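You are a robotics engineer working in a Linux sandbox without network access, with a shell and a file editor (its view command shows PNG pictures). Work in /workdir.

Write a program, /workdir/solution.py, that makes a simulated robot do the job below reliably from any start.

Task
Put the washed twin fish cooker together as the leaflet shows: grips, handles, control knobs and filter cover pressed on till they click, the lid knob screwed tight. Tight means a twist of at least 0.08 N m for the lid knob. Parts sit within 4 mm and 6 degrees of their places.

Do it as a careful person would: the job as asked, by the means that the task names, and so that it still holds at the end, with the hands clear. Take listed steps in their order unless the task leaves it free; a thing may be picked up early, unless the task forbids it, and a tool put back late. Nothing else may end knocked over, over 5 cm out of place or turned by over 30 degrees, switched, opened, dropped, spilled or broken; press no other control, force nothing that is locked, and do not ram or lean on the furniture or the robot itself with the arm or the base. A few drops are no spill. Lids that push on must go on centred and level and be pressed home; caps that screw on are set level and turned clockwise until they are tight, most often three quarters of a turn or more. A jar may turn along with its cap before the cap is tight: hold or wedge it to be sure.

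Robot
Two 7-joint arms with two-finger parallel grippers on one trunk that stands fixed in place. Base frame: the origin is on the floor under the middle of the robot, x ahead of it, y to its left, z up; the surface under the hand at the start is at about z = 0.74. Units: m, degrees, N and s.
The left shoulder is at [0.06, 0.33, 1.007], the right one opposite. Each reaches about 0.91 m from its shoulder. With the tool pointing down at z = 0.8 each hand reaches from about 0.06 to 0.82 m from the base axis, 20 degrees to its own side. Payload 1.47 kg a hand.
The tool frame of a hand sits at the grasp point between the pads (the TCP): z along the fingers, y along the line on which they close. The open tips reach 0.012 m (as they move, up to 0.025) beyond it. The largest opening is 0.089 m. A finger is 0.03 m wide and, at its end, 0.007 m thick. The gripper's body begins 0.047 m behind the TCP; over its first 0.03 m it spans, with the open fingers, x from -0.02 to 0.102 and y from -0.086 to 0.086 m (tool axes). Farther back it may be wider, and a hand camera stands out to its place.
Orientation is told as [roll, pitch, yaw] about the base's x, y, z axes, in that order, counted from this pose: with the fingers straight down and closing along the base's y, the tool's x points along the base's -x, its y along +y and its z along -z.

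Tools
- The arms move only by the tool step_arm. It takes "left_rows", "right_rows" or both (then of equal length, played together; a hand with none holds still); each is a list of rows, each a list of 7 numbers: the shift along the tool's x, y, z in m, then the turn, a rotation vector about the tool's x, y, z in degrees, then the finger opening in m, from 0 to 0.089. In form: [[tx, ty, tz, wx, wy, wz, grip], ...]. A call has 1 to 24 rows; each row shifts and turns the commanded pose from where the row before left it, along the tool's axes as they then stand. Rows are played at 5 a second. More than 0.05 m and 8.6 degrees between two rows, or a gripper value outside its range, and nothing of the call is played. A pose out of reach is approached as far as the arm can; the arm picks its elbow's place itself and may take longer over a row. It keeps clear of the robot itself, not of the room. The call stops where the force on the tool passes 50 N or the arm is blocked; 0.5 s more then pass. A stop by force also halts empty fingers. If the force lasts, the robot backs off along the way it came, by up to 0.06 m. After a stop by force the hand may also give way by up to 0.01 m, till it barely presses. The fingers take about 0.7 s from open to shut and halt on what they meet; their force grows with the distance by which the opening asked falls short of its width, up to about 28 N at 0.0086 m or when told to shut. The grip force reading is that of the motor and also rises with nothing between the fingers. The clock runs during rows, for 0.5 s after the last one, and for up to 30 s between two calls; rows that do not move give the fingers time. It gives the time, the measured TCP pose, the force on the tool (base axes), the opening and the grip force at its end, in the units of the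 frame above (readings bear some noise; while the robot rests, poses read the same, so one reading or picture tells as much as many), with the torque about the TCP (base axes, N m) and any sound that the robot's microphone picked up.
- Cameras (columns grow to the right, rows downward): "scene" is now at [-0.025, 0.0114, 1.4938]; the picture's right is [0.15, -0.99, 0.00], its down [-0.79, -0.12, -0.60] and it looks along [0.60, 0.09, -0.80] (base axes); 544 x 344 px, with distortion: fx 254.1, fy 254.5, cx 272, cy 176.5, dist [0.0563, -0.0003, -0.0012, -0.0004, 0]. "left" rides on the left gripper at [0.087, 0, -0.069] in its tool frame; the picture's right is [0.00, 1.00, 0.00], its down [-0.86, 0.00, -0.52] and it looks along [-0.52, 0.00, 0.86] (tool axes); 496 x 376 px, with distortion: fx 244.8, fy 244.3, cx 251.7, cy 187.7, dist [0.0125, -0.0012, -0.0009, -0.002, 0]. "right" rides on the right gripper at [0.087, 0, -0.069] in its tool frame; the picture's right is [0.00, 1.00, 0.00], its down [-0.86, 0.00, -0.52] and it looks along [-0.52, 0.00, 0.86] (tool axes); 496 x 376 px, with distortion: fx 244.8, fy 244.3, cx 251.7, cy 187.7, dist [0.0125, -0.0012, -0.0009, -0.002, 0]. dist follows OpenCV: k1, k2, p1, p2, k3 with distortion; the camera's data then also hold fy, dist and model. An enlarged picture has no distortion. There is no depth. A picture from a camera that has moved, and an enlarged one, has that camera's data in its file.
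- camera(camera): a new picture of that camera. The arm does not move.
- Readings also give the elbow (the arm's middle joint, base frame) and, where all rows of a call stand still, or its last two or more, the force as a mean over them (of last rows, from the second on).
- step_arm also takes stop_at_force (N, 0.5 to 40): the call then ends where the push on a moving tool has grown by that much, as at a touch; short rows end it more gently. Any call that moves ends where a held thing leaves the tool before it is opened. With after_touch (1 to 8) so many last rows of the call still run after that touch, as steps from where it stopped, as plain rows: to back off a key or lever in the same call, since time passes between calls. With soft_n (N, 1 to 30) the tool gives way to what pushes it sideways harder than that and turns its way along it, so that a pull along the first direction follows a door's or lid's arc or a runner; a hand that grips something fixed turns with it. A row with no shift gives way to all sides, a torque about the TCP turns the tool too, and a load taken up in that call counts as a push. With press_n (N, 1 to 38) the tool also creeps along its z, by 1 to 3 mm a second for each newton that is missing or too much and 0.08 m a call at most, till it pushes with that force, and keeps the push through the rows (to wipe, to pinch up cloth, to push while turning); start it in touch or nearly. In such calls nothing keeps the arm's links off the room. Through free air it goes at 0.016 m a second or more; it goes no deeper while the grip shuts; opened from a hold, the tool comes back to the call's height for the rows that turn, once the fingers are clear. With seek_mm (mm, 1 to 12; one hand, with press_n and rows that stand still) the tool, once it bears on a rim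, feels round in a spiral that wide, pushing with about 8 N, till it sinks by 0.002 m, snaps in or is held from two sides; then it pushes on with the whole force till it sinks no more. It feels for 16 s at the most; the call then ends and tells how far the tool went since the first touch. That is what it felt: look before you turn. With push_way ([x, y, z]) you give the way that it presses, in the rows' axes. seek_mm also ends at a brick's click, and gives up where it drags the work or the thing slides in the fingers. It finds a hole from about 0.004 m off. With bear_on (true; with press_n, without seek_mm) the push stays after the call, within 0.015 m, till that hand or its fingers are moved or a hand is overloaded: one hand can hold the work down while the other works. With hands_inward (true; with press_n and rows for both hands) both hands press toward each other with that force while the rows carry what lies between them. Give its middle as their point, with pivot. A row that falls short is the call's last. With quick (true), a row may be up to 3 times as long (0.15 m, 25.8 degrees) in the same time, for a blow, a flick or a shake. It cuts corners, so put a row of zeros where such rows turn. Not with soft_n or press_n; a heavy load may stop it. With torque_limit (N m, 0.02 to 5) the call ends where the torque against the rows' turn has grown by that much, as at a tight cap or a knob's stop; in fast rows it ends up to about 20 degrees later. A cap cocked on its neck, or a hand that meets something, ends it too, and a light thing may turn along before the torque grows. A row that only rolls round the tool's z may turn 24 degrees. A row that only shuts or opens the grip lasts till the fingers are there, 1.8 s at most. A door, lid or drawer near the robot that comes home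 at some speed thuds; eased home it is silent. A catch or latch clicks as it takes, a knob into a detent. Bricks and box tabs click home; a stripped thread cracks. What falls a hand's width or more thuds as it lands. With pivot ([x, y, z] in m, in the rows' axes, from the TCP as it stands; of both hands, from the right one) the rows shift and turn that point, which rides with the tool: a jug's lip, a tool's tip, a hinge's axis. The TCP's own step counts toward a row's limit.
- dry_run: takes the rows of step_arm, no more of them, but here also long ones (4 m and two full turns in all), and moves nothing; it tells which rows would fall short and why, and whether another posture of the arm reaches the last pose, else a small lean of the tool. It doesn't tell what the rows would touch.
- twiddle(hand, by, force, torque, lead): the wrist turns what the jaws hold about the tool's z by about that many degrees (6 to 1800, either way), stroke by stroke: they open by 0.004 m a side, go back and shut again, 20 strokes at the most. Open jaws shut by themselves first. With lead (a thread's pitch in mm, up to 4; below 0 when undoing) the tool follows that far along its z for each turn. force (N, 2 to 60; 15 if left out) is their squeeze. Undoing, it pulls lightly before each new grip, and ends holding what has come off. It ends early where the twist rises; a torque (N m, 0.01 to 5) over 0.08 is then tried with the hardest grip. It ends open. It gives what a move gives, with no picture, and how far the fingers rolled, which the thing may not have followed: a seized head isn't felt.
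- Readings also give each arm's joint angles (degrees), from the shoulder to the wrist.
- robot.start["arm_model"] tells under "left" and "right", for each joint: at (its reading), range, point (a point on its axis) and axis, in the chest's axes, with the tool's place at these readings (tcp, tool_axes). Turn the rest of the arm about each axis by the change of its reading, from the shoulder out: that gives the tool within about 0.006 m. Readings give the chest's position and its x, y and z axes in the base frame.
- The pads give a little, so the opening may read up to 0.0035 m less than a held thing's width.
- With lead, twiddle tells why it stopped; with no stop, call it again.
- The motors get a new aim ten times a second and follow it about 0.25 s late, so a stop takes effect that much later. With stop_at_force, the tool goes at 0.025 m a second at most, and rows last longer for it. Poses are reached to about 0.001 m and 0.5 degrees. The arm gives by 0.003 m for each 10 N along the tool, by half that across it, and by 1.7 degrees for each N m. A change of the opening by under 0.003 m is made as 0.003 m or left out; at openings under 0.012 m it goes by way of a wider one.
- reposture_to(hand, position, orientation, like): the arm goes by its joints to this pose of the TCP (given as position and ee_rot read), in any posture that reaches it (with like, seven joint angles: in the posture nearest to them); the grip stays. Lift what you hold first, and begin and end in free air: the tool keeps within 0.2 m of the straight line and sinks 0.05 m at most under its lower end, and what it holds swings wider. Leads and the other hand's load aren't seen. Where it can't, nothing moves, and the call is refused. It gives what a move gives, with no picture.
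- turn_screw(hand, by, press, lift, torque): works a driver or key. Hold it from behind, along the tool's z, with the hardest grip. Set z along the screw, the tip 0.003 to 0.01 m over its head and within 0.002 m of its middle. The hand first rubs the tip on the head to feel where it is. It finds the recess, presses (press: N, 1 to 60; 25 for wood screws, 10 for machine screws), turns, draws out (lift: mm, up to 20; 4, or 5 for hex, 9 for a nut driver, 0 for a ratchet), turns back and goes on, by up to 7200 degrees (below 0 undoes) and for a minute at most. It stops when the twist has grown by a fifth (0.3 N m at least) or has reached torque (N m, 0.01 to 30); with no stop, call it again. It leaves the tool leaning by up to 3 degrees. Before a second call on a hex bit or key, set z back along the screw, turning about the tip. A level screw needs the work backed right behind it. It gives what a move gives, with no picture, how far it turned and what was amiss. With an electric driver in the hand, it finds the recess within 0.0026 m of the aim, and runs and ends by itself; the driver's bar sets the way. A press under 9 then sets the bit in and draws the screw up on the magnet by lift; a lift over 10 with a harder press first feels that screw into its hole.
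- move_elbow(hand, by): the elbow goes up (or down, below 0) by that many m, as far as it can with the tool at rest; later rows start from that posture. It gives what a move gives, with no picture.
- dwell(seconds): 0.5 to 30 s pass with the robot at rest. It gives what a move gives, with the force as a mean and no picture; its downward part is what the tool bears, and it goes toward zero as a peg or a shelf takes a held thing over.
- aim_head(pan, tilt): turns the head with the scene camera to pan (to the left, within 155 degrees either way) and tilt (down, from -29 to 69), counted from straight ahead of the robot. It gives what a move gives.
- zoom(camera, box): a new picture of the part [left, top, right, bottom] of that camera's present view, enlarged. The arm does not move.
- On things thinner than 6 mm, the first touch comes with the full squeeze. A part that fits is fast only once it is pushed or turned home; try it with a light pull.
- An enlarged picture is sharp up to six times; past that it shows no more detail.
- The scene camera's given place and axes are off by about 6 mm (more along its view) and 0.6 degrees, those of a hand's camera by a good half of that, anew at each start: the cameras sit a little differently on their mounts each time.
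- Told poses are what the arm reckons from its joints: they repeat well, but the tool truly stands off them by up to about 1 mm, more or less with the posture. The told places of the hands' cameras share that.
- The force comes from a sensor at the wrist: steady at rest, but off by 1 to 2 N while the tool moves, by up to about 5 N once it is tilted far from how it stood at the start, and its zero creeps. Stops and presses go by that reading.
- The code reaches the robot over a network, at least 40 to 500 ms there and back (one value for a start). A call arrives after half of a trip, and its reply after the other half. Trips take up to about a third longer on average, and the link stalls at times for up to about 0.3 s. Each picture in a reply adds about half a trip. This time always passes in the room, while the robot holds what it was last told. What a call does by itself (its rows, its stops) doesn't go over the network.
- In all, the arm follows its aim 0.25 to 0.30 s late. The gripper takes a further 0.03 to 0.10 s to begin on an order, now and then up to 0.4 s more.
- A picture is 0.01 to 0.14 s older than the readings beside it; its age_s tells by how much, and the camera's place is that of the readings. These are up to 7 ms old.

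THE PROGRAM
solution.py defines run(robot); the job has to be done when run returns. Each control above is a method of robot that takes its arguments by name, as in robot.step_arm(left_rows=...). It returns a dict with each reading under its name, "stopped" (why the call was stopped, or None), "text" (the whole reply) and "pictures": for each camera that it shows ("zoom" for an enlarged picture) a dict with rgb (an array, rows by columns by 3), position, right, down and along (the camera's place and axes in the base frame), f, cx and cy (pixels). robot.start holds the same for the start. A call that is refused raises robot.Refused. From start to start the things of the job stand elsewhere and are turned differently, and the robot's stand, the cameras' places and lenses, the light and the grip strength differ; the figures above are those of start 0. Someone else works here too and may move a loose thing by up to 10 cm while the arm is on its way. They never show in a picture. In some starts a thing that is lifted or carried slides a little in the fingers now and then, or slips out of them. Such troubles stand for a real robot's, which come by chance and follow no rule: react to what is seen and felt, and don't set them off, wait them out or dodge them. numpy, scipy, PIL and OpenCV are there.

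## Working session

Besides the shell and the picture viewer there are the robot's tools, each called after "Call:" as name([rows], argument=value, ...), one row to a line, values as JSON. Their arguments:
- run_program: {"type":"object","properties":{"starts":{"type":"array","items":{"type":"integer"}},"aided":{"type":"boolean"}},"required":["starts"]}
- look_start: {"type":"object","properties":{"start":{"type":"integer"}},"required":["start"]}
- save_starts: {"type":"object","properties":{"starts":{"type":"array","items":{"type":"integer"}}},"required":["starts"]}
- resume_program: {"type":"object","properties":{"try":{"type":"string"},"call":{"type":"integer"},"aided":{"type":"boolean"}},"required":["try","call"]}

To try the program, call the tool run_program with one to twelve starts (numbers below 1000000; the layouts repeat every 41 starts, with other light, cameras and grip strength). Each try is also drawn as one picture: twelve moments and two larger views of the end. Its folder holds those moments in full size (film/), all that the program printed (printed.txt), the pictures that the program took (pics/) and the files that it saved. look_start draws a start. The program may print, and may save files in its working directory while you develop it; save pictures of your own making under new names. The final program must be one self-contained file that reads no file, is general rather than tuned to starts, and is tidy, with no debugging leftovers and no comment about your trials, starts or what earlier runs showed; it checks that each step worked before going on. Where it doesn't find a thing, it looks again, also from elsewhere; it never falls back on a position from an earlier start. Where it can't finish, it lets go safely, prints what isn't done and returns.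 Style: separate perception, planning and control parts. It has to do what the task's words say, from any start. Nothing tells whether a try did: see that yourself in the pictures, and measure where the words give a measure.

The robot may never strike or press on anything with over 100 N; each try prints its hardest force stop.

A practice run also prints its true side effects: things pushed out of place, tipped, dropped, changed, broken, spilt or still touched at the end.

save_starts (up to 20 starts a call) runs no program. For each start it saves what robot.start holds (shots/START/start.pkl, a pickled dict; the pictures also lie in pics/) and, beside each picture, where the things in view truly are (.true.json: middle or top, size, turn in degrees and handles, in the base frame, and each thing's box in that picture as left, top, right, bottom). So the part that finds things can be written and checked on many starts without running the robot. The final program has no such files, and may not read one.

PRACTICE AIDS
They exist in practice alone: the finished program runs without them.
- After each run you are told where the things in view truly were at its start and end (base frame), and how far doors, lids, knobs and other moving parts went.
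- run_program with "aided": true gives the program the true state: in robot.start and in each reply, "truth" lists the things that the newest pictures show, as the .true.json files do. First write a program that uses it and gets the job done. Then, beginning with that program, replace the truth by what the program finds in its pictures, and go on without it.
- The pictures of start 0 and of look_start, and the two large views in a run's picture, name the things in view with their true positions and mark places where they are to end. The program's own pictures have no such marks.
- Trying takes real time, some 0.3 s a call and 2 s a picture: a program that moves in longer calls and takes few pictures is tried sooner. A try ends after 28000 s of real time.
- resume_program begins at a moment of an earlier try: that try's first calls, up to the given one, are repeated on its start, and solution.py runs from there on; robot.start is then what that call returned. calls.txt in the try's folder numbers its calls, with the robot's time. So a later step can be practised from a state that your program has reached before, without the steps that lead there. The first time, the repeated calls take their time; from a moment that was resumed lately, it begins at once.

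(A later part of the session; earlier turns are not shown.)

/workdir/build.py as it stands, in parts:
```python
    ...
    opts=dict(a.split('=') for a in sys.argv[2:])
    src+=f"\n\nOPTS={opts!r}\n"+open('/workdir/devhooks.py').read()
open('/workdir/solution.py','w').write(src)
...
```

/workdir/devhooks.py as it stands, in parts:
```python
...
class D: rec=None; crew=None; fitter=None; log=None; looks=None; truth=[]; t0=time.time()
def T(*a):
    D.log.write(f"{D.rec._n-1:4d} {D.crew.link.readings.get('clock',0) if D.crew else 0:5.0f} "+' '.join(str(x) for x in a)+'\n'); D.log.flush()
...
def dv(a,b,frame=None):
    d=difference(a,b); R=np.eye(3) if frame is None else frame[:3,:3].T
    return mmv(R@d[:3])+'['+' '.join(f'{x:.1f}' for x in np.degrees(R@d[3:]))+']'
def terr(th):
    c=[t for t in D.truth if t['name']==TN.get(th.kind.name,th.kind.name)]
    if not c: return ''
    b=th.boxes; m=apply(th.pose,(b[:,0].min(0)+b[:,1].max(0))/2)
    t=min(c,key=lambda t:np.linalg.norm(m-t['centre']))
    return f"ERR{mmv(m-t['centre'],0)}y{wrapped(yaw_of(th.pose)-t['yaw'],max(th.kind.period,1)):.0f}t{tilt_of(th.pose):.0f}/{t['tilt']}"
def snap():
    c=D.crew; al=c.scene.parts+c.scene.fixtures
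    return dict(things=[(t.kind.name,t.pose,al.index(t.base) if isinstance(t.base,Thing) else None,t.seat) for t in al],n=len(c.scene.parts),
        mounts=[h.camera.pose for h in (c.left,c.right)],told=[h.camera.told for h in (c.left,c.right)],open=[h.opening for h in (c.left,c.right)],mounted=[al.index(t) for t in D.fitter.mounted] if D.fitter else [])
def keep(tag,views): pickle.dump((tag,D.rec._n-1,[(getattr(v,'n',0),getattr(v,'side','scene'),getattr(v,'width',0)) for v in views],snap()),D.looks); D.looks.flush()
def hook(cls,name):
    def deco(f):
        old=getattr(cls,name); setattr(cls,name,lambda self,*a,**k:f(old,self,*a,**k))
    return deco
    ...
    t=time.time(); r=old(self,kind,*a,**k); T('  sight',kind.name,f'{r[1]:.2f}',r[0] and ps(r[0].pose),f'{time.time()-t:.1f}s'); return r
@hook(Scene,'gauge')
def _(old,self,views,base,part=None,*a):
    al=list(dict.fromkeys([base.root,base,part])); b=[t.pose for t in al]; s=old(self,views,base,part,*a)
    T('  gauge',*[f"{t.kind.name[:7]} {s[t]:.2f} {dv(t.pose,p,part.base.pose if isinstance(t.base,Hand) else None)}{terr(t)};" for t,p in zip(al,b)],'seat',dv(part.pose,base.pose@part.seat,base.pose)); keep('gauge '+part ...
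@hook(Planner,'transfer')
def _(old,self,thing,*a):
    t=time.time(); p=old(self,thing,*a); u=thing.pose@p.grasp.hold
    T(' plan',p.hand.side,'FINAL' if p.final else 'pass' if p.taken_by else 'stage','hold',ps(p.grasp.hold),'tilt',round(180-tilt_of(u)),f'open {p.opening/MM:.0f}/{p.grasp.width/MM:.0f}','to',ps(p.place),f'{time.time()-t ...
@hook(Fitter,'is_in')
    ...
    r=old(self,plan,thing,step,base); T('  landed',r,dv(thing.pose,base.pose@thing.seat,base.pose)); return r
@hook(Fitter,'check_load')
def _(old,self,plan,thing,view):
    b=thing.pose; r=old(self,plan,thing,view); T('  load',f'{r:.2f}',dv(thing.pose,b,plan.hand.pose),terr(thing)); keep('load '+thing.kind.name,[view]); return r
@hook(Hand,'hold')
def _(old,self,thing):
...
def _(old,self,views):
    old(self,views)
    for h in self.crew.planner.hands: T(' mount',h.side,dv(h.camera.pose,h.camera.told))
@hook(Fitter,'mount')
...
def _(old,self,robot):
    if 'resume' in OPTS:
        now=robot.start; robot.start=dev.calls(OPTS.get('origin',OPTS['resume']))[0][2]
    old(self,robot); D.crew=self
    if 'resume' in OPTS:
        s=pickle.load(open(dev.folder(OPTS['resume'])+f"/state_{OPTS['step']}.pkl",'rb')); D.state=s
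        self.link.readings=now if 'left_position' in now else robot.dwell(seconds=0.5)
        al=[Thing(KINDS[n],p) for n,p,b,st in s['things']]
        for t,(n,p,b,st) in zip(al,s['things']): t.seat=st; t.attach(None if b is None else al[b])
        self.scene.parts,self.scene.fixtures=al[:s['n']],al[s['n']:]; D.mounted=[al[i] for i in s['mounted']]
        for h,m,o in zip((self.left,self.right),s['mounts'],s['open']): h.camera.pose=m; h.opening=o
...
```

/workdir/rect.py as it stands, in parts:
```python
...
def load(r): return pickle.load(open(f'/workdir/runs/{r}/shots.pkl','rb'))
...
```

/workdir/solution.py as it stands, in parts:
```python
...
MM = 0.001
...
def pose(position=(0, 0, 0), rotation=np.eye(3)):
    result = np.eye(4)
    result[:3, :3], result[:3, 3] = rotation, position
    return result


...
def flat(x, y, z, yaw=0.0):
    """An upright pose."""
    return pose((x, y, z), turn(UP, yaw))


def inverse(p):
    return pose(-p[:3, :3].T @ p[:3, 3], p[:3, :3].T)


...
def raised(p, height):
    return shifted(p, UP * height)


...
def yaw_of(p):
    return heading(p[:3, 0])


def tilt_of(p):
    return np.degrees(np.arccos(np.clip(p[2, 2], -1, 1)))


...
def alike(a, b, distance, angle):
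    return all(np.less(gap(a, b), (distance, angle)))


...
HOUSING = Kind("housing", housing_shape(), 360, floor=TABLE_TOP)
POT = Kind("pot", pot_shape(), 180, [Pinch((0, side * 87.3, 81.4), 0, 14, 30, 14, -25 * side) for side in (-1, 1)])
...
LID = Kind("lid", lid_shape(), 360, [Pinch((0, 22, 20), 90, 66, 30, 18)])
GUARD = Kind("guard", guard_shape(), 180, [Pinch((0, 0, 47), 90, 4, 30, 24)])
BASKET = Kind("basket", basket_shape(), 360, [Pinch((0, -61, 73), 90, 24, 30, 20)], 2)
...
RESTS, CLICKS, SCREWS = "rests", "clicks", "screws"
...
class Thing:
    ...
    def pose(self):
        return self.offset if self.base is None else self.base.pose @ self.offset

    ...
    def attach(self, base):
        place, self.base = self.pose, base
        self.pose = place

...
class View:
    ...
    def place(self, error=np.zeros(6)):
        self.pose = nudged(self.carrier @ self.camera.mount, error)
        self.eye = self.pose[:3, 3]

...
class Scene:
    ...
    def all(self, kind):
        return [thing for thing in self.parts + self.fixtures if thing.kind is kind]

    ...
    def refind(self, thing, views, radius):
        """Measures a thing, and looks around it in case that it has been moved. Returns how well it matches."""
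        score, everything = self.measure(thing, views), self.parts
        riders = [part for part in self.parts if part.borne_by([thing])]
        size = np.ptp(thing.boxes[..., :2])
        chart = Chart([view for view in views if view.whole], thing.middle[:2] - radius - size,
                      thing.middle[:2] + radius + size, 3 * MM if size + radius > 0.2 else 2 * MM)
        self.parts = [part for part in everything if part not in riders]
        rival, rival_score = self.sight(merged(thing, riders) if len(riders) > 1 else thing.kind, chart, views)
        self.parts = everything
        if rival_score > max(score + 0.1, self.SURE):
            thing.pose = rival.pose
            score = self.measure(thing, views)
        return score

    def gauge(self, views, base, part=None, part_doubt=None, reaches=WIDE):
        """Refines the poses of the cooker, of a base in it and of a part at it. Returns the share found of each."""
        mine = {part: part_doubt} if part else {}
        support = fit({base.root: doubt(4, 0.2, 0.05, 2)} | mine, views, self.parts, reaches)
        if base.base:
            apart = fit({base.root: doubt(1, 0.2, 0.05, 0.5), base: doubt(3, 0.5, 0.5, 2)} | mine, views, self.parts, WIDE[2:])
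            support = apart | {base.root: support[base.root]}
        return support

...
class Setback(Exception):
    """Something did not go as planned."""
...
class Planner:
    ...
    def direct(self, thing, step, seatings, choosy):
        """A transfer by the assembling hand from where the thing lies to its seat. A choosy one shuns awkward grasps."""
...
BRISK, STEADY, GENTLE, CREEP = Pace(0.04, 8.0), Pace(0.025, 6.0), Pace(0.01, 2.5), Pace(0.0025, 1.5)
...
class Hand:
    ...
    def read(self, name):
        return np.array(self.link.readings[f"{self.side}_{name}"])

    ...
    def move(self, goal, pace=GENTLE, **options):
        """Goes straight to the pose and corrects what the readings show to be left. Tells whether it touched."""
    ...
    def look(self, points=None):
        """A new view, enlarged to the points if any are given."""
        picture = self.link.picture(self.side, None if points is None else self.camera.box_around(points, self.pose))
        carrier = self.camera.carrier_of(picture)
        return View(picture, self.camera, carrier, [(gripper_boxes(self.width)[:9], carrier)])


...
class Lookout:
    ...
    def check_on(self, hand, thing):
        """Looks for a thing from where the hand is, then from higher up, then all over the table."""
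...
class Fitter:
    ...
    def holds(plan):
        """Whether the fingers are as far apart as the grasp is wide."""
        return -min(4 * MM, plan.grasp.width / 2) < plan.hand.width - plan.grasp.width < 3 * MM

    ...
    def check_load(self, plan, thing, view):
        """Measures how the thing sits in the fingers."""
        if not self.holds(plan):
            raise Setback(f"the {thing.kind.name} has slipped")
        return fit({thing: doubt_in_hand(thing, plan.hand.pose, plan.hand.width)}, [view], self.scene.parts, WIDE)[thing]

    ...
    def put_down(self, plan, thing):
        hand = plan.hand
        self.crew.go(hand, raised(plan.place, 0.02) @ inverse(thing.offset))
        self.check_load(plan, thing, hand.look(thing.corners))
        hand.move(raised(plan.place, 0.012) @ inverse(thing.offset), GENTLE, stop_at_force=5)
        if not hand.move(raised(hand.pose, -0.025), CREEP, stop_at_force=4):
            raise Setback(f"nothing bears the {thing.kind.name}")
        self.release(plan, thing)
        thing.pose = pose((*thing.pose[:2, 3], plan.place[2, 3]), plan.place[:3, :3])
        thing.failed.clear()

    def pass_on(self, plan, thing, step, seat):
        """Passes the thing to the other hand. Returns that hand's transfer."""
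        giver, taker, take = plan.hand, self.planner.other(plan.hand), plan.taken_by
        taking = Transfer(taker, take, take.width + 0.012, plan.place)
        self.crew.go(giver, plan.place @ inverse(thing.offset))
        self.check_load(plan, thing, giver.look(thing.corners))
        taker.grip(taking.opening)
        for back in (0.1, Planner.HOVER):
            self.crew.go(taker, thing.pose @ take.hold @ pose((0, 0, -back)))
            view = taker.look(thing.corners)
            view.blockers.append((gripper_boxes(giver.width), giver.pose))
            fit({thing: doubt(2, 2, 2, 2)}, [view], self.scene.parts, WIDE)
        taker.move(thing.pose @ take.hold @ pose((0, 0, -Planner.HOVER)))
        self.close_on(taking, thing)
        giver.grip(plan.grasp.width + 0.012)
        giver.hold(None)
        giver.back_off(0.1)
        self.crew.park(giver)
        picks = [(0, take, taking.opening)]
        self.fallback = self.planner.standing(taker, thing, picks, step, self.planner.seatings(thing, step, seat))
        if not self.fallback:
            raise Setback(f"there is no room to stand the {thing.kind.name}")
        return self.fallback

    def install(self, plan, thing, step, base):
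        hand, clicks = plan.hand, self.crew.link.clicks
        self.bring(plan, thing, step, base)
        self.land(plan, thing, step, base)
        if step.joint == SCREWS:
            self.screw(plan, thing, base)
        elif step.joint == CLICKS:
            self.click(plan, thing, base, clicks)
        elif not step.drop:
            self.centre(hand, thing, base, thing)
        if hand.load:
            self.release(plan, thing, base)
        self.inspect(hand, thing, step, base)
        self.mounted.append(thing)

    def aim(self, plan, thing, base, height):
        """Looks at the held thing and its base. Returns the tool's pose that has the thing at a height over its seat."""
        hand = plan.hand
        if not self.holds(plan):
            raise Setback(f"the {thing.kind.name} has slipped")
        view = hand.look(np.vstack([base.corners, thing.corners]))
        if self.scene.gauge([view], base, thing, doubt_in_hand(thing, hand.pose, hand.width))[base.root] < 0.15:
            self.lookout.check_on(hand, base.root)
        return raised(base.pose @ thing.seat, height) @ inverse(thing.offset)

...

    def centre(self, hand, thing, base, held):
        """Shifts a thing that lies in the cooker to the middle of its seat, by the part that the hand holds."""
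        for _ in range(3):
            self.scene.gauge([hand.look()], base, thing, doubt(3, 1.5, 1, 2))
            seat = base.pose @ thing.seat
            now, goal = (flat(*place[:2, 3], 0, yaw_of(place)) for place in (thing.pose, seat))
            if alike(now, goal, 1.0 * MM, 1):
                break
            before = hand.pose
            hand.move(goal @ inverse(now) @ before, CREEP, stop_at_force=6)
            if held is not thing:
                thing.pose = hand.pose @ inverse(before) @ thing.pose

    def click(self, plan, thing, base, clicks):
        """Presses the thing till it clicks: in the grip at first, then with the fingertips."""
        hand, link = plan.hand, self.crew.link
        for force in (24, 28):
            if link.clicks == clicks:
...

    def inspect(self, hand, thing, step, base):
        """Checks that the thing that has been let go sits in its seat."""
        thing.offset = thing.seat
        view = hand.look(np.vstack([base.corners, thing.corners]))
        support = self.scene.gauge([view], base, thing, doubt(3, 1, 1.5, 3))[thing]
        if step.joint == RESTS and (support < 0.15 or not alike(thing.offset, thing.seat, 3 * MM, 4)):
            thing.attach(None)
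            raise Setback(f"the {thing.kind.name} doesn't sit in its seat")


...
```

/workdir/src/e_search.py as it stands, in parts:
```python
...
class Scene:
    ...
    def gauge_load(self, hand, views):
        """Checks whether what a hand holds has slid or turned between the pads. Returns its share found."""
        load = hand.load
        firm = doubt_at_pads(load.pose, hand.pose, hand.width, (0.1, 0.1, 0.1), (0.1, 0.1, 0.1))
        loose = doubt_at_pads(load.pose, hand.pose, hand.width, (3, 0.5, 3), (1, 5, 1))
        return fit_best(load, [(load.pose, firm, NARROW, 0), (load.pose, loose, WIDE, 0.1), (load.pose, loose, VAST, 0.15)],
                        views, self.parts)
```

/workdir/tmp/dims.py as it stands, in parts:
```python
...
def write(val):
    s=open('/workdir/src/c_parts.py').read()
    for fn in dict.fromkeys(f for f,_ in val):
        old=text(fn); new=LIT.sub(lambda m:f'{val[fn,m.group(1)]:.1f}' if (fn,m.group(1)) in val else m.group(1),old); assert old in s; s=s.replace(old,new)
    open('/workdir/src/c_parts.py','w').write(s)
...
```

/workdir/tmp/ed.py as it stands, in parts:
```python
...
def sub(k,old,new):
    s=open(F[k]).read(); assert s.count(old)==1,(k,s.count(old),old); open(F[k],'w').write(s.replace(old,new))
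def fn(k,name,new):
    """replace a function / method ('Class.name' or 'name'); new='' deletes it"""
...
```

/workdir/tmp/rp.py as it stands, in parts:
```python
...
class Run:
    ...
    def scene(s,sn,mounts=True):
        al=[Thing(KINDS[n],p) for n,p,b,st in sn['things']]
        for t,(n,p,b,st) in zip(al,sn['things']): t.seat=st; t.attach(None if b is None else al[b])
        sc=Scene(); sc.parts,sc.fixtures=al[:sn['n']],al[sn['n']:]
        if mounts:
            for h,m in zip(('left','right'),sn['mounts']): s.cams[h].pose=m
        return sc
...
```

```bash
cd /workdir && cat src/g_plan.py
```

```text
@dataclass
class Leg:
    """A stretch of a route: tool poses and postures, gone through by rows or in a swing of the joints."""
    tools: np.ndarray
    joints: np.ndarray
    swing: bool = False


class Router:
    """Finds routes for a hand with a given opening and load, which is (boxes, pose in the tool's frame)."""

    MARGIN, TIGHT, ELBOW_MARGIN = 0.014, 0.002, 0.012
    SWING_HEIGHT, CEILING = 1.02, 1.16

    def __init__(self, arm, space, opening, load=None):
        self.arm, self.space, self.boxes, self.load = arm, space, gripper_boxes(opening), load
        self.pivot = apply(load[1], corners(load[0])).mean((0, 1)) if load else np.zeros(3)

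    def clearance(self, tools, enough):
        result = self.space.clearance(tools, self.boxes, enough)
        return np.minimum(result, self.space.clearance(tools @ self.load[1], self.load[0], enough)) if self.load else result

    def elbow_room(self, joints):
        return self.space.distance(self.arm.balls(joints)).min(1) - Arm.BALL

    def _passable(self, joints, start):
        """Whether the arm keeps its limits and its distance, or at least gets no nearer to anything than it is."""
        room = min(self.ELBOW_MARGIN, self.elbow_room(start)[0] - 2 * MM)
        return (self.arm.allows(joints) | ~self.arm.allows(start)).all() and self.elbow_room(joints).min() >= room

    def _glide(self, joints, tools, margin):
        if self.clearance(tools, max(margin, 0) + MM).min() < margin:
            return None
        postures = self.arm.track(joints, tools)
        arrives = gap(self.arm.tools(postures[-1])[0], tools[-1])[0] < 3 * MM
        return Leg(tools, postures) if arrives and self._passable(postures, joints) else None

    def _chain(self, joints, stretches):
        legs = []
        for tools, margin in stretches:
            leg = self._glide(legs[-1].joints[-1] if legs else joints, tools, margin)
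            if leg is None:
                return None
            legs.append(leg)
        return legs

    def _margin_at(self, tool):
        return min(self.clearance(tool, self.MARGIN)[0] - 0.5 * MM, self.TIGHT)

    def reachable(self, tools, *ends):
        spare = min(0.012, *self.arm.solve(np.array(ends))[1]) - 1e-4
        return self.arm.within_reach(tools, self.pivot, spare)

    def straight(self, joints, start, goal):
        tools = np.array([*self.reachable(between(start, goal), start, goal)[:-1], goal])
        return self._chain(joints, [(tools, min(self._margin_at(start), self._margin_at(goal)))])

    def _lift(self, start, goal, height, inset=0.0):
        """The tops over start and goal, and the stretches up from the one and down to the other.

        An inset moves the tops toward the robot's middle, away from the wall.
        """
        tops, ways = [], []
        for end in (start, goal):
            rise = max(height - end[2, 3], 0)
            knee = raised(end, min(rise, 0.07))
            tops.append(shifted(raised(end, rise), (0, -np.sign(end[1, 3]) * inset * (rise > 0.1), 0)))
            ways.append(np.array([end, *self.reachable([*between(end, knee), *between(knee, tops[-1])], start, goal)]))
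        return tops, (ways[0][1:], self._margin_at(start)), (ways[1][::-1], self._margin_at(goal))

    def by_rows(self, joints, start, goal):
        """Up, across as low as it is safe, and down."""
        for height in np.arange(min(max(start[2, 3] + 0.02, goal[2, 3]), self.CEILING - MM), self.CEILING, 0.015):
            tops, up, down = self._lift(start, goal, height)
            across = self.reachable(self.arm.arc(*tops), start, goal)
            if self.clearance(across, self.MARGIN).min() >= self.MARGIN:
                return self._chain(joints, [up, (across, self.TIGHT), down])
        return None

    def _swing(self, start, goal):
        joints = np.linspace(start, goal, int(np.abs(goal - start).max() / 4) + 2)
        tools = self.arm.tools(joints)
        gaps = self.clearance(tools, 2 * self.MARGIN)
        clear = gaps.min() >= max(min(gaps[0], gaps[-1]) - 3 * MM, self.TIGHT) and self._passable(joints, start)
        return Leg(tools, joints, True) if clear else None

    def by_swing(self, joints, start, goal):
        """Up, over by the joints, which sets the posture anew, and down."""
        for rise, inset in ((0, 0), (0, 0.12), (0.07, 0)):
            _, up, down = self._lift(start, goal, self.SWING_HEIGHT + rise, inset)
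            first = self._chain(joints, [up])
            if first is None:
                continue
            risen = first[0].joints[-1]
            for swivel in self.arm.swivels:
                posture = self.arm.solve(down[0][0], swivel)[0][0]
                last = self.arm.allows(posture) and self._chain(posture, [down])
                if not last:
                    continue
                vias = [np.r_[via[:6], (risen[6] + posture[6]) / 2] for via in self.arm.vias]
                for stops in [[risen, posture]] + [[risen, via, posture] for via in vias]:
                    swings = [self._swing(a, b) for a, b in itertools.pairwise(stops)]
                    if all(swings):
                        swings[-1].tools[-1] = down[0][0]
                        return first + swings + last
        return None

    def route(self, joints, start, goal):
        """The legs from start to goal, or None. The last leg comes down from above the goal."""
        distance, angle = gap(start, goal)
        sideways = np.linalg.norm((start - goal)[:2, 3])
        ways = [self.by_rows, self.by_swing] if self.load or distance < 0.1 else [self.by_swing, self.by_rows]
        if angle < 45 and sideways < 0.01 + 0.8 * abs(start[2, 3] - goal[2, 3]) and sideways < 0.08:
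            ways.insert(0, self.straight)
        return next(filter(None, (way(joints, start, goal) for way in ways)), None)


@dataclass(eq=False)
class Grasp:
    """The tool's pose in a thing's frame. Askew pads don't lie flat on its faces."""
    hold: np.ndarray
    width: float
    cost: float
    pinch: Pinch
    askew: bool


@functools.cache
def grasps_of(kind):
    """All the ways to take a kind of thing by its pinches."""
    result, itself = [], Space([(kind.shape.boxes, np.eye(4))])
    for pinch in kind.pinches:
        frame = flat(*np.array(pinch.centre) * MM, pinch.yaw) @ pose(rotation=turn((1, 0, 0), pinch.slant))
        xs, zs = np.meshgrid(np.linspace(-0.45, 0.45, 7) * pinch.length, np.linspace(-0.48, 0.48, 20) * pinch.height)
        pitches = (0,) if pinch.slant else (-5, 5, *range(-180, 180, 10))
        for roll in (0,) if pinch.slant or pinch.length < 10 else (0, -12, 12):
            width = (pinch.width + pinch.height * np.sin(np.radians(abs(roll)))) * MM
            found = []
            for pitch, flip in itertools.product(pitches, (0, 180)):
                sine, cosine = np.sin(np.radians(pitch)), np.cos(np.radians(pitch))
                aside, ahead = xs * cosine - zs * sine, -xs * sine - zs * cosine
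                tool = frame @ pose(rotation=turn((0, 1, 0), pitch) @ turn((1, 0, 0), roll) @ turn(UP, flip)) @ DOWN
                for bite in [7] if pinch.slant else np.arange(-12, max(ahead.max() + 2, 7), 2):
                    covered = ((np.abs(aside) < 15) & (ahead < bite)).mean()
                    if covered > 0.25:
                        cost = 3 * (1 - covered) + 1.5 * bool(roll) + 0.02 * np.linalg.norm(
                            np.subtract(pinch.centre, kind.pinches[0].centre)[:2]) * (not pinch.slant)
                        found.append(Grasp(tool @ pose((0, 0, bite * MM - tip_reach(width))), width, cost, pinch, bool(roll)))
            gaps = itself.clearance([grasp.hold for grasp in found], gripper_boxes(width + 4 * MM), 2 * MM)
            result += [grasp for grasp, room in zip(found, gaps) if room > 1.2 * MM or pinch.slant]
    return result


def rolled_holds(grasp):
    """The holds that the tool passes through as it rolls a slanted pinch upright about the flange's edge."""
    edge = np.array([0, np.sign(grasp.pinch.centre[1]) * 103, 98]) * MM
    return np.array([about(edge, turn((1, 0, 0), -angle)) @ grasp.hold for angle in np.linspace(0, grasp.pinch.slant, 6)])


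@dataclass
class Transfer:
    """A plan to take a thing with a hand and to set it down in a place, or to pass it to the other hand."""
    hand: object
    grasp: Grasp
    opening: float
    place: np.ndarray
    final: bool = False
    taken_by: Grasp = None


class Planner:
    """Chooses hands, grasps and places from what is known of the scene."""

    HOVER = 0.045

    def __init__(self, scene, hands):
        self.scene, self.hands = scene, hands

    def other(self, hand):
        return self.hands[self.hands[0] is hand]

    def bodies(self, hand, without=None, parked=True):
        """What is in a hand's way, with the other arm parked or as it is."""
        result = [(thing.boxes, thing.pose) for thing in self.scene.parts + self.scene.fixtures
                  if not thing.borne_by([without])]
        result += [(np.array([[(-0.06, -0.06, -0.4), (0.06, 0.06, 0.07)]]), pose(each.arm.shoulder)) for each in self.hands]
        other = self.other(hand)
        joints = other.arm.solve(other.home)[0] if parked else other.joints
        balls = other.arm.balls(joints)[0]
        return result + [(np.stack([balls - 0.05, balls + 0.05], 1), np.eye(4)),
                         (gripper_boxes(other.width), other.home if parked else other.pose)]

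    def router(self, hand):
        load = hand.load and (hand.load.boxes, hand.load.offset)
        return Router(hand.arm, Space(self.bodies(hand, hand.load, False)), hand.width, load)

    def rate(self, hand, thing, place, grasps, rise=0.01, holds=None):
        """What each grasp costs with the thing in a place (inf if it won't do), and the best opening for it."""
        tools = place @ np.reshape([grasp.hold for grasp in grasps] if holds is None else holds, (-1, 4, 4))
        costs, openings = np.full(len(grasps), np.inf), np.zeros(len(grasps))
        tilts = np.degrees(np.arccos(np.clip(-tools[:, 2, 2], -1, 1)))
        usable = np.flatnonzero(tilts < 76)
        if not len(usable):
            return costs, openings
        lifted = tools[usable].copy()
        lifted[:, 2, 3] += rise
        joints, slacks = hand.arm.solve(lifted)
        costs[usable] = np.where(hand.arm.allows(joints) & (slacks > 3 * MM), (tilts[usable] / 30) ** 2
                                 + ramp(slacks, 0.02, 0) + 1.5 * ramp(np.abs(joints[:, 6]), 120, 167), np.inf)
        bodies = self.bodies(hand, thing)
        around, with_thing = Space(bodies), Space(bodies + [(thing.boxes, place)])
        widths = np.array([grasp.width for grasp in grasps])
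        for width in set(widths):
            group = np.flatnonzero(np.isfinite(costs) & (widths == width))
            if len(group):
                shut = around.clearance(tools[group], gripper_boxes(width), 3 * MM)
                costs[group] += np.where(shut > 1.2 * MM, ramp(shut, 3 * MM, 0) * 2, np.inf)
            group = group[np.isfinite(costs[group])]
            if len(group):
                choices = np.unique(np.minimum(width + np.array([5, 8, 13, 22]) * MM, WIDEST))
                way_in = tools[group, None] @ np.array([pose((0, 0, -back)) for back in (0, 0.02, self.HOVER)])
                gaps = np.array([with_thing.clearance(way_in, gripper_boxes(opening), 6 * MM).reshape(-1, 3).min(1)
                                 for opening in choices])
                best = (np.minimum(gaps, 3 * MM) + 0.3 * gaps + 0.01 * choices[:, None]).argmax(0)
                room, openings[group] = gaps[best, np.arange(len(group))], choices[best]
                costs[group] += np.where(room > 1.2 * MM, ramp(room, 3 * MM, 0) * 2
                                         + ramp(openings[group] - width, 13 * MM, 3 * MM), np.inf)
        usable = np.flatnonzero(np.isfinite(costs))
        if len(usable):
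            room = around.distance(hand.arm.balls(hand.arm.solve(tools[usable])[0])).min(1) - Arm.BALL
            costs[usable] += np.where(room > Router.ELBOW_MARGIN, ramp(room, 0.04, 0), np.inf)
        return costs, openings

    def picks(self, hand, thing, grasps):
        """The grasps that can take the thing where it lies, as (cost, grasp, opening), the best first."""
        costs, openings = self.rate(hand, thing, thing.pose, grasps)
        costs = costs + [grasp.cost + thing.failures(grasp) for grasp in grasps]
        return [(costs[i], grasps[i], openings[i]) for i in np.argsort(costs) if np.isfinite(costs[i])]

    def seatings(self, thing, step, seat):
        """The ways in which the assembling hand can set the thing on its seat, as (cost, grasp, place)."""
        grasps = [grasp for grasp in grasps_of(thing.kind) if not grasp.askew
                  and (step.joint == RESTS or grasp.pinch.centre == thing.kind.pinches[0].centre)
                  and (step.joint != SCREWS or grasp.hold[2, 2] < -0.999)]
        holds = [rolled_holds(grasp)[-1] if grasp.pinch.slant else grasp.hold for grasp in grasps]
        hand, result = self.hands[0], []
        for yaw in np.arange(0, 360, max(thing.kind.period, 60)):
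            place = raised(seat, step.drop * MM) @ flat(0, 0, 0, yaw)
            costs = self.rate(hand, thing, place, grasps, step.hover, holds)[0]
            if thing.kind is POT:
                costs += self.rate(hand, thing, raised(place, step.hover), grasps, 0.07)[0] / 4
            result += [(cost, grasp, place) for cost, grasp in zip(costs, grasps) if np.isfinite(cost)]
        return sorted(result, key=lambda way: way[0] + way[1].cost)

    def can_carry(self, hand, thing, grasp, place):
        """Whether there are routes to the thing and, with it, on to the place."""
        space, start = Space(self.bodies(hand, thing)), thing.pose @ grasp.hold
        router = Router(hand.arm, space, grasp.width, (thing.boxes, inverse(grasp.hold)))
        if thing.base is hand:
            return router.route(hand.joints, start, place @ grasp.hold)
        hover = start @ pose((0, 0, -self.HOVER))
        legs = Router(hand.arm, Space(self.bodies(hand)), min(grasp.width + 0.022, WIDEST)).route(
            hand.arm.solve(hand.home)[0][0], hand.home, hover)
        return legs and router.route(hand.arm.track(legs[-1].joints[-1], between(hover, start))[-1], start, place @ grasp.hold)

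    def direct(self, thing, step, seatings, choosy):
        """A transfer by the assembling hand from where the thing lies to its seat. A choosy one shuns awkward grasps."""
        hand, limit = self.hands[0], 1.5 * seatings[0][0] + seatings[0][1].cost + (3 if choosy else np.inf)
        picks = {grasp: (cost, opening) for cost, grasp, opening in self.picks(hand, thing, list({way[1]: 0 for way in seatings}))}
        ways = [(picks[grasp][0] + 1.5 * cost, grasp, place) for cost, grasp, place in seatings if grasp in picks]
        for cost, grasp, place in sorted(ways, key=lambda way: way[0])[:12]:
            if cost < limit and self.can_carry(hand, thing, grasp, raised(place, step.hover)):
                return Transfer(hand, grasp, picks[grasp][1], place, final=True)
        return None

    def spots(self, hand, thing, rest):
        """Free places on the table within the reach of this hand and the assembling one, the best first."""
        reaches = [self.hands[0].arm.shoulder[:2], hand.arm.shoulder[:2]]
        grid = [point for point in itertools.product(np.arange(0.2, 0.76, 0.025), np.arange(-0.4, 0.9, 0.025))
                if all(0.26 < np.linalg.norm(point - shoulder) < 0.7 for shoulder in reaches)]
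        places = np.array([flat(x, y, MAT_TOP, 0) for x, y in grid])[:, None] @ np.array(
            [flat(0, 0, 0, yaw) for yaw in range(0, 360, 30)])
        points = apply(rest, corners(thing.boxes).reshape(-1, 3))
        places, outline = places.reshape(-1, 4, 4), np.array([[points.min(0), points.max(0)]])
        standing = Space([(other.boxes, other.pose) for other in self.scene.parts + self.scene.fixtures
                          if not other.borne_by([thing]) and other.corners[:, 2].max() > MAT_TOP + 4 * MM])
        room = standing.clearance(places, outline, 0.05)
        feet = corners(outline)[0] @ places[:, :3, :3].transpose(0, 2, 1) + places[:, None, :3, 3]
        free = (room > 0.012) & self.scene.on_table(feet, 0.015).all(1)
        places, room = places[free], room[free]
        if not len(places):
            return places
        places[:, 2, 3], even = self.scene.floors(places, outline + 0.01 * np.array([[-1], [1]]))
        places = places @ rest
        costs = (3 * np.linalg.norm(places[:, :2, 3] - thing.middle[:2], axis=1) + 2 * ramp(room, 0.05, 0.01)
                 + ~even * 0.15 / np.ptp(outline[..., :2]) - 0.08 * (places[:, :3, :3] * thing.pose[:3, :3]).sum((1, 2))
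                 + sum(2 * ramp(np.linalg.norm(places[:, :2, 3] - shoulder, axis=1), 0.58, 0.7) for shoulder in reaches))
        return places[np.argsort(costs)]

    def staging(self, hand, thing, picks, rest, onward, leads_on=lambda: True):
        """A transfer that lays the thing down in the given rest where the assembling hand has an onward grasp."""
        picks = [pick for pick in picks if (rest @ pick[1].hold)[2, 2] < -0.3][:80]
        grasps, tries = [pick[1] for pick in picks], 0
        for place in self.spots(hand, thing, rest)[:500] if picks else ():
            costs = self.rate(hand, thing, place, grasps)[0] + [pick[0] for pick in picks]
            if not np.isfinite(costs.min()) or self.rate(self.hands[0], thing, place, onward)[0].min() > 2.5:
                continue
            _, grasp, opening = picks[costs.argmin()]
            if self.can_carry(hand, thing, grasp, raised(place, 0.02)):
                with thing.supposed_at(place):
                    if leads_on():
                        return Transfer(hand, grasp, opening, place)
            tries += 1
            if tries > 25:
                break
        return None

    def standing(self, hand, thing, picks, step, seatings):
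        """A transfer that stands the thing upright where the assembling hand can take it to its seat."""
        return self.staging(hand, thing, picks, np.eye(4), list({way[1]: 0 for way in seatings})[:30],
                            lambda: self.direct(thing, step, seatings, True))

    def shifting(self, hand, thing, picks):
        """A transfer that lays a toppled thing where it can be taken from its top."""
        rest = pose(-UP * (corners(thing.boxes) @ thing.pose[2, :3]).min(), thing.pose[:3, :3])
        onward = [grasp for grasp in grasps_of(thing.kind) if grasp.hold[2, 2] < -0.75 and (rest @ grasp.hold)[2, 2] < -0.7]
        return self.staging(hand, thing, picks, rest, onward) if onward and tilt_of(rest) > 30 else None

    def passing(self, giver, thing, picks):
        """A transfer that holds an overturned thing out to the other hand, which takes it from its top."""
        taker = self.other(giver)
        takes = sorted((grasp for grasp in grasps_of(thing.kind) if grasp.hold[2, 2] < -0.98 and not grasp.askew),
                       key=lambda grasp: grasp.cost + 40 * grasp.hold[2, 2])
        across = unit(taker.arm.shoulder - giver.arm.shoulder)
        meeting = (giver.arm.shoulder + taker.arm.shoulder) / 2 + (0.42, 0, 0.07)
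        for _, grasp, opening in picks[:30]:
            giving = Space([(gripper_boxes(width), grasp.hold) for width in (grasp.width, grasp.width + 0.012)])
            fitting = [take for take in takes if min(giving.clearance(take.hold, gripper_boxes(width), 4 * MM)[0]
                                                     for width in (take.width, take.width + 0.012)) > 3 * MM]
            for take, spin in itertools.product(fitting[:4], range(0, 360, 30)):
                line = unit(grasp.hold[:3, 2] - take.hold[:3, 2])
                rotation = turn(across, spin) @ Rotation.align_vectors([across], [line])[0].as_matrix()
                place = pose(meeting, rotation)
                if all(self.can_pose(hand, thing, place @ hold @ pose((0, 0, -back)))
                       for hand, hold in ((giver, grasp.hold), (taker, take.hold)) for back in (0, 0.1)):
                    if self.can_carry(giver, thing, grasp, place):
                        return Transfer(giver, grasp, opening, place, taken_by=take)
        return None

    def can_pose(self, hand, thing, tool):
        joints, slack = hand.arm.solve(tool)
        router = Router(hand.arm, Space(self.bodies(hand, thing)), WIDEST)
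        return (slack[0] > 0.02 and hand.arm.allows(joints)[0] and abs(joints[0, 6]) < 130
                and router.clearance(tool, 0.03)[0] > 0.025 and router.elbow_room(joints)[0] > 0.025)

    def transfer(self, thing, step, seat, choosy):
        """The next transfer that brings the thing to its seat, or nearer to it."""
        seatings = self.seatings(thing, step, seat)
        if not seatings:
            raise Setback(f"the seat of the {thing.kind.name} is out of reach")
        plan = self.direct(thing, step, seatings, choosy)
        if plan:
            return plan
        options = [(hand, picks) for hand in self.hands if (picks := self.picks(hand, thing, grasps_of(thing.kind)))]
        options.sort(key=lambda option: option[1][0][0])
        for hand, picks in options:
            plan = plan or self.standing(hand, thing, picks, step, seatings)
        plan = plan or self.direct(thing, step, seatings, False)
        for way, (hand, picks) in itertools.product((self.shifting, self.passing), options):
            plan = plan or way(hand, thing, picks)
        if plan is None:
            raise Setback(f"no hand can take the {thing.kind.name} where it lies")
        return plan
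```

```bash
cd /workdir && cat tmp/ed.py && cat > tmp/e1.py <<'EOF'
from ed import *
fn('i','Fitter.check_load','''    def check_load(self, plan, view):
        """Checks that the hand still holds its load, and measures how it sits in the fingers."""
        if not self.holds(plan):
            raise Setback(f"the {plan.hand.load.kind.name} has slipped")
        self.scene.gauge_load(plan.hand, [view])
''')
sub('i','self.check_load(plan, thing, hand.look(thing.corners))','self.check_load(plan, hand.look(thing.corners))')
sub('i','self.check_load(plan, thing, giver.look(thing.corners))','self.check_load(plan, giver.look(thing.corners))')
fn('i','Fitter.aim','''    def aim(self, plan, thing, base, height):
        """Looks at the held thing and its base. Returns the tool's pose that has the thing at a height over its seat."""
        view = plan.hand.look(np.vstack([base.corners, thing.corners]))
        self.check_load(plan, view)
        self.lookout.track(plan.hand, base, view)
        return raised(base.pose @ thing.seat, height) @ inverse(thing.offset)
''')
sub('i','''        return score


class Fitter:''','''        return score

    def track(self, hand, thing, view):
        """Keeps up with the cooker and with a part in it."""
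        if self.scene.gauge(thing.root, [view]) < 0.22:
            self.check_on(hand, thing.root)
        return self.scene.gauge(thing, [view]) if thing.base else None


class Fitter:''')
fn('i','Fitter.centre','''    def centre(self, hand, thing, base, held):
        """Shifts a thing that lies in the cooker to the middle of its seat, by the part that the hand holds."""
        for _ in range(3):
            view = hand.look()
            self.scene.gauge(base, [view])
            self.scene.gauge(thing, [view])
            seat = base.pose @ thing.seat
            now, goal = (flat(*place[:2, 3], 0, yaw_of(place)) for place in (thing.pose, seat))
            if alike(now, goal, 1.5 * MM, 1.5):
                break
            before = hand.pose
            blocked = hand.move(goal @ inverse(now) @ before, CREEP, stop_at_force=5)
            if held is not thing:
                thing.pose = hand.pose @ inverse(before) @ thing.pose
            if blocked:
                break
''')
fn('i','Fitter.inspect','''    def inspect(self, hand, thing, step, base):
        """Checks that the thing that has been let go sits in its seat."""
        thing.offset = thing.seat
        support = self.lookout.track(hand, thing, hand.look(np.vstack([base.corners, thing.corners])))
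        if step.joint == RESTS and (support < 0.15 or not alike(thing.offset, thing.seat, 3.5 * MM, 4)):
            thing.attach(None)
            raise Setback(f"the {thing.kind.name} doesn't sit in its seat")
''')
sub('i','''        elif not step.drop:
            self.centre''','''        elif step.part in (POT, GUARD, BASKET, LID):
            self.centre''')
sub('g','''        plan = self.direct(thing, step, seatings, choosy)
        if plan:
            return plan
''','''        plan = None if choosy and tilt_of(thing.pose) > 5 else self.direct(thing, step, seatings, choosy)
        if plan:
            return plan
''')
s=open('/workdir/devhooks.py').read()
s=s.replace(",told=[h.camera.told for h in (c.left,c.right)]",",told=D.told")
a=s.index("@hook(Scene,'gauge')"); b=s.index("@hook(Planner,'transfer')")
s=s[:a]+'''@hook(Scene,'gauge')
def _(old,self,t,views):
    b=t.pose; s=old(self,t,views); par=t.base if isinstance(t.base,Thing) else self.all(HOUSING)[0]
    T('  gauge',f"{t.kind.name} {s:.2f} {dv(t.pose,b)}{terr(t)}",*(['seat',dv(t.pose,par.pose@t.seat,par.pose)] if t.seat is not None else [])); keep('gauge '+t.kind.name,views); return s
@hook(Scene,'gauge_load')
def _(old,self,hand,views):
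    t=hand.load; b=t.pose; r=old(self,hand,views); T('  load',f'{r:.2f}',dv(t.pose,b,hand.pose),terr(t)); keep('load '+t.kind.name,views); return r
'''+s[b:]
a=s.index("@hook(Fitter,'check_load')"); b=s.index("@hook(Hand,'hold')")
s=s[:a]+s[b:]
s=s.replace("for h in self.crew.planner.hands: T(' mount',h.side,dv(h.camera.pose,h.camera.told))","for h,t in zip(self.crew.planner.hands,D.told): T(' mount',h.side,dv(h.camera.pose,t))")
s=s.replace("    old(self,robot); D.crew=self\n","    old(self,robot); D.crew=self; D.told=[h.camera.pose for h in (self.left,self.right)]\n")
open('/workdir/devhooks.py','w').write(s)
EOF
cd tmp && python e1.py && cd .. && python build.py dev && python -m pyflakes solution.py 2>/dev/null | head; grep -n "doubt_in_hand\|levelled\|\.told\|carrier_of" solution.py | head; python -c "import solution"; cat build.py; cat dev.py
```

```text
import re,os
os.chdir('/workdir/src')
F={f[0]:f for f in os.listdir('.') if f.endswith('.py')}
def sub(k,old,new):
    s=open(F[k]).read(); assert s.count(old)==1,(k,s.count(old),old); open(F[k],'w').write(s.replace(old,new))
def fn(k,name,new):
    """replace a function / method ('Class.name' or 'name'); new='' deletes it"""
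    s=open(F[k]).read(); start=0; ind=''
    if '.' in name:
        c,name=name.split('.'); start=re.search(rf'^class {c}\b',s,re.M).start(); ind='    '
    m=re.compile(rf'^{ind}(@[^\n]*\n{ind})?(def|class) {name}\b.*?(?=^{ind}\S|^\S|\Z)',re.S|re.M).search(s,start); assert m,(k,name)
    old=m.group(0); tail=old[len(old.rstrip('\n')):]
    open(F[k],'w').write(s[:m.start()]+(new.strip('\n')+tail if new else '')+s[m.end():])
2375 lines
2293:        mounts=[h.camera.pose for h in (c.left,c.right)],told=D.told,open=[h.opening for h in (c.left,c.right)],mounted=[al.index(t) for t in D.fitter.mounted] if D.fitter else [])
2340:    for h,t in zip(self.crew.planner.hands,D.told): T(' mount',h.side,dv(h.camera.pose,t))
2353:    old(self,robot); D.crew=self; D.told=[h.camera.pose for h in (self.left,self.right)]
"""python3 build.py [dev [key=value ...] | final]"""
import sys, dev
src=dev.source()
if len(sys.argv)>1 and sys.argv[1]=='dev':
    opts=dict(a.split('=') for a in sys.argv[2:])
    src+=f"\n\nOPTS={opts!r}\n"+open('/workdir/devhooks.py').read()
open('/workdir/solution.py','w').write(src)
compile(src,'solution.py','exec'); print(len(src.split('\n')),'lines')
"""dev helpers: load the pieces, record a run"""
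import sys, glob, pickle, time, os
sys.path.insert(0,'/workdir')
def source(upto='z'):
    return ''.join(open(f).read() for f in sorted(glob.glob('/workdir/src/*.py')) if os.path.basename(f)[0]<=upto)
class Recorder:
    """wraps the robot; logs calls and replies; pictures as png bytes"""
    def __init__(s,robot):
        import cv2,numpy as np
        s._r=robot; s.Refused=robot.Refused; s.start=robot.start; s._f=open('calls.pkl','wb'); s._n=0; s._put('start',{},robot.start)
    def _put(s,name,kw,r):
        import cv2,numpy as np
        s.last=r; r=dict(r)
        if r.get('pictures'):
            r['pictures']={k:{**{a:b for a,b in p.items() if a!='rgb'},'png':cv2.imencode('.png',np.asarray(p['rgb']),[cv2.IMWRITE_PNG_COMPRESSION,1])[1]} for k,p in r['pictures'].items()}
        pickle.dump((name,kw,r),s._f); s._f.flush(); s._n+=1
    def __getattr__(s,name):
        def call(**kw):
            try: r=getattr(s._r,name)(**kw)
            except s._r.Refused as e:
                s._put(name,kw,{'refused':str(e)}); raise
            s._put(name,kw,r); return r
        return call
def folder(run): return sorted(glob.glob(f'/workdir/runs/{run}')+glob.glob(f'/workdir/runs/{run}_*'))[0]
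def calls(run,decode=True):
    import cv2
    d=folder(run); out=[]
    with open(d+'/calls.pkl','rb') as f:
        while True:
            try: c=pickle.load(f)
            except EOFError: break
            if decode:
                for p in (c[2].get('pictures') or {}).values(): p['rgb']=cv2.imdecode(p.pop('png'),1)
            out.append(c)
    return out
```

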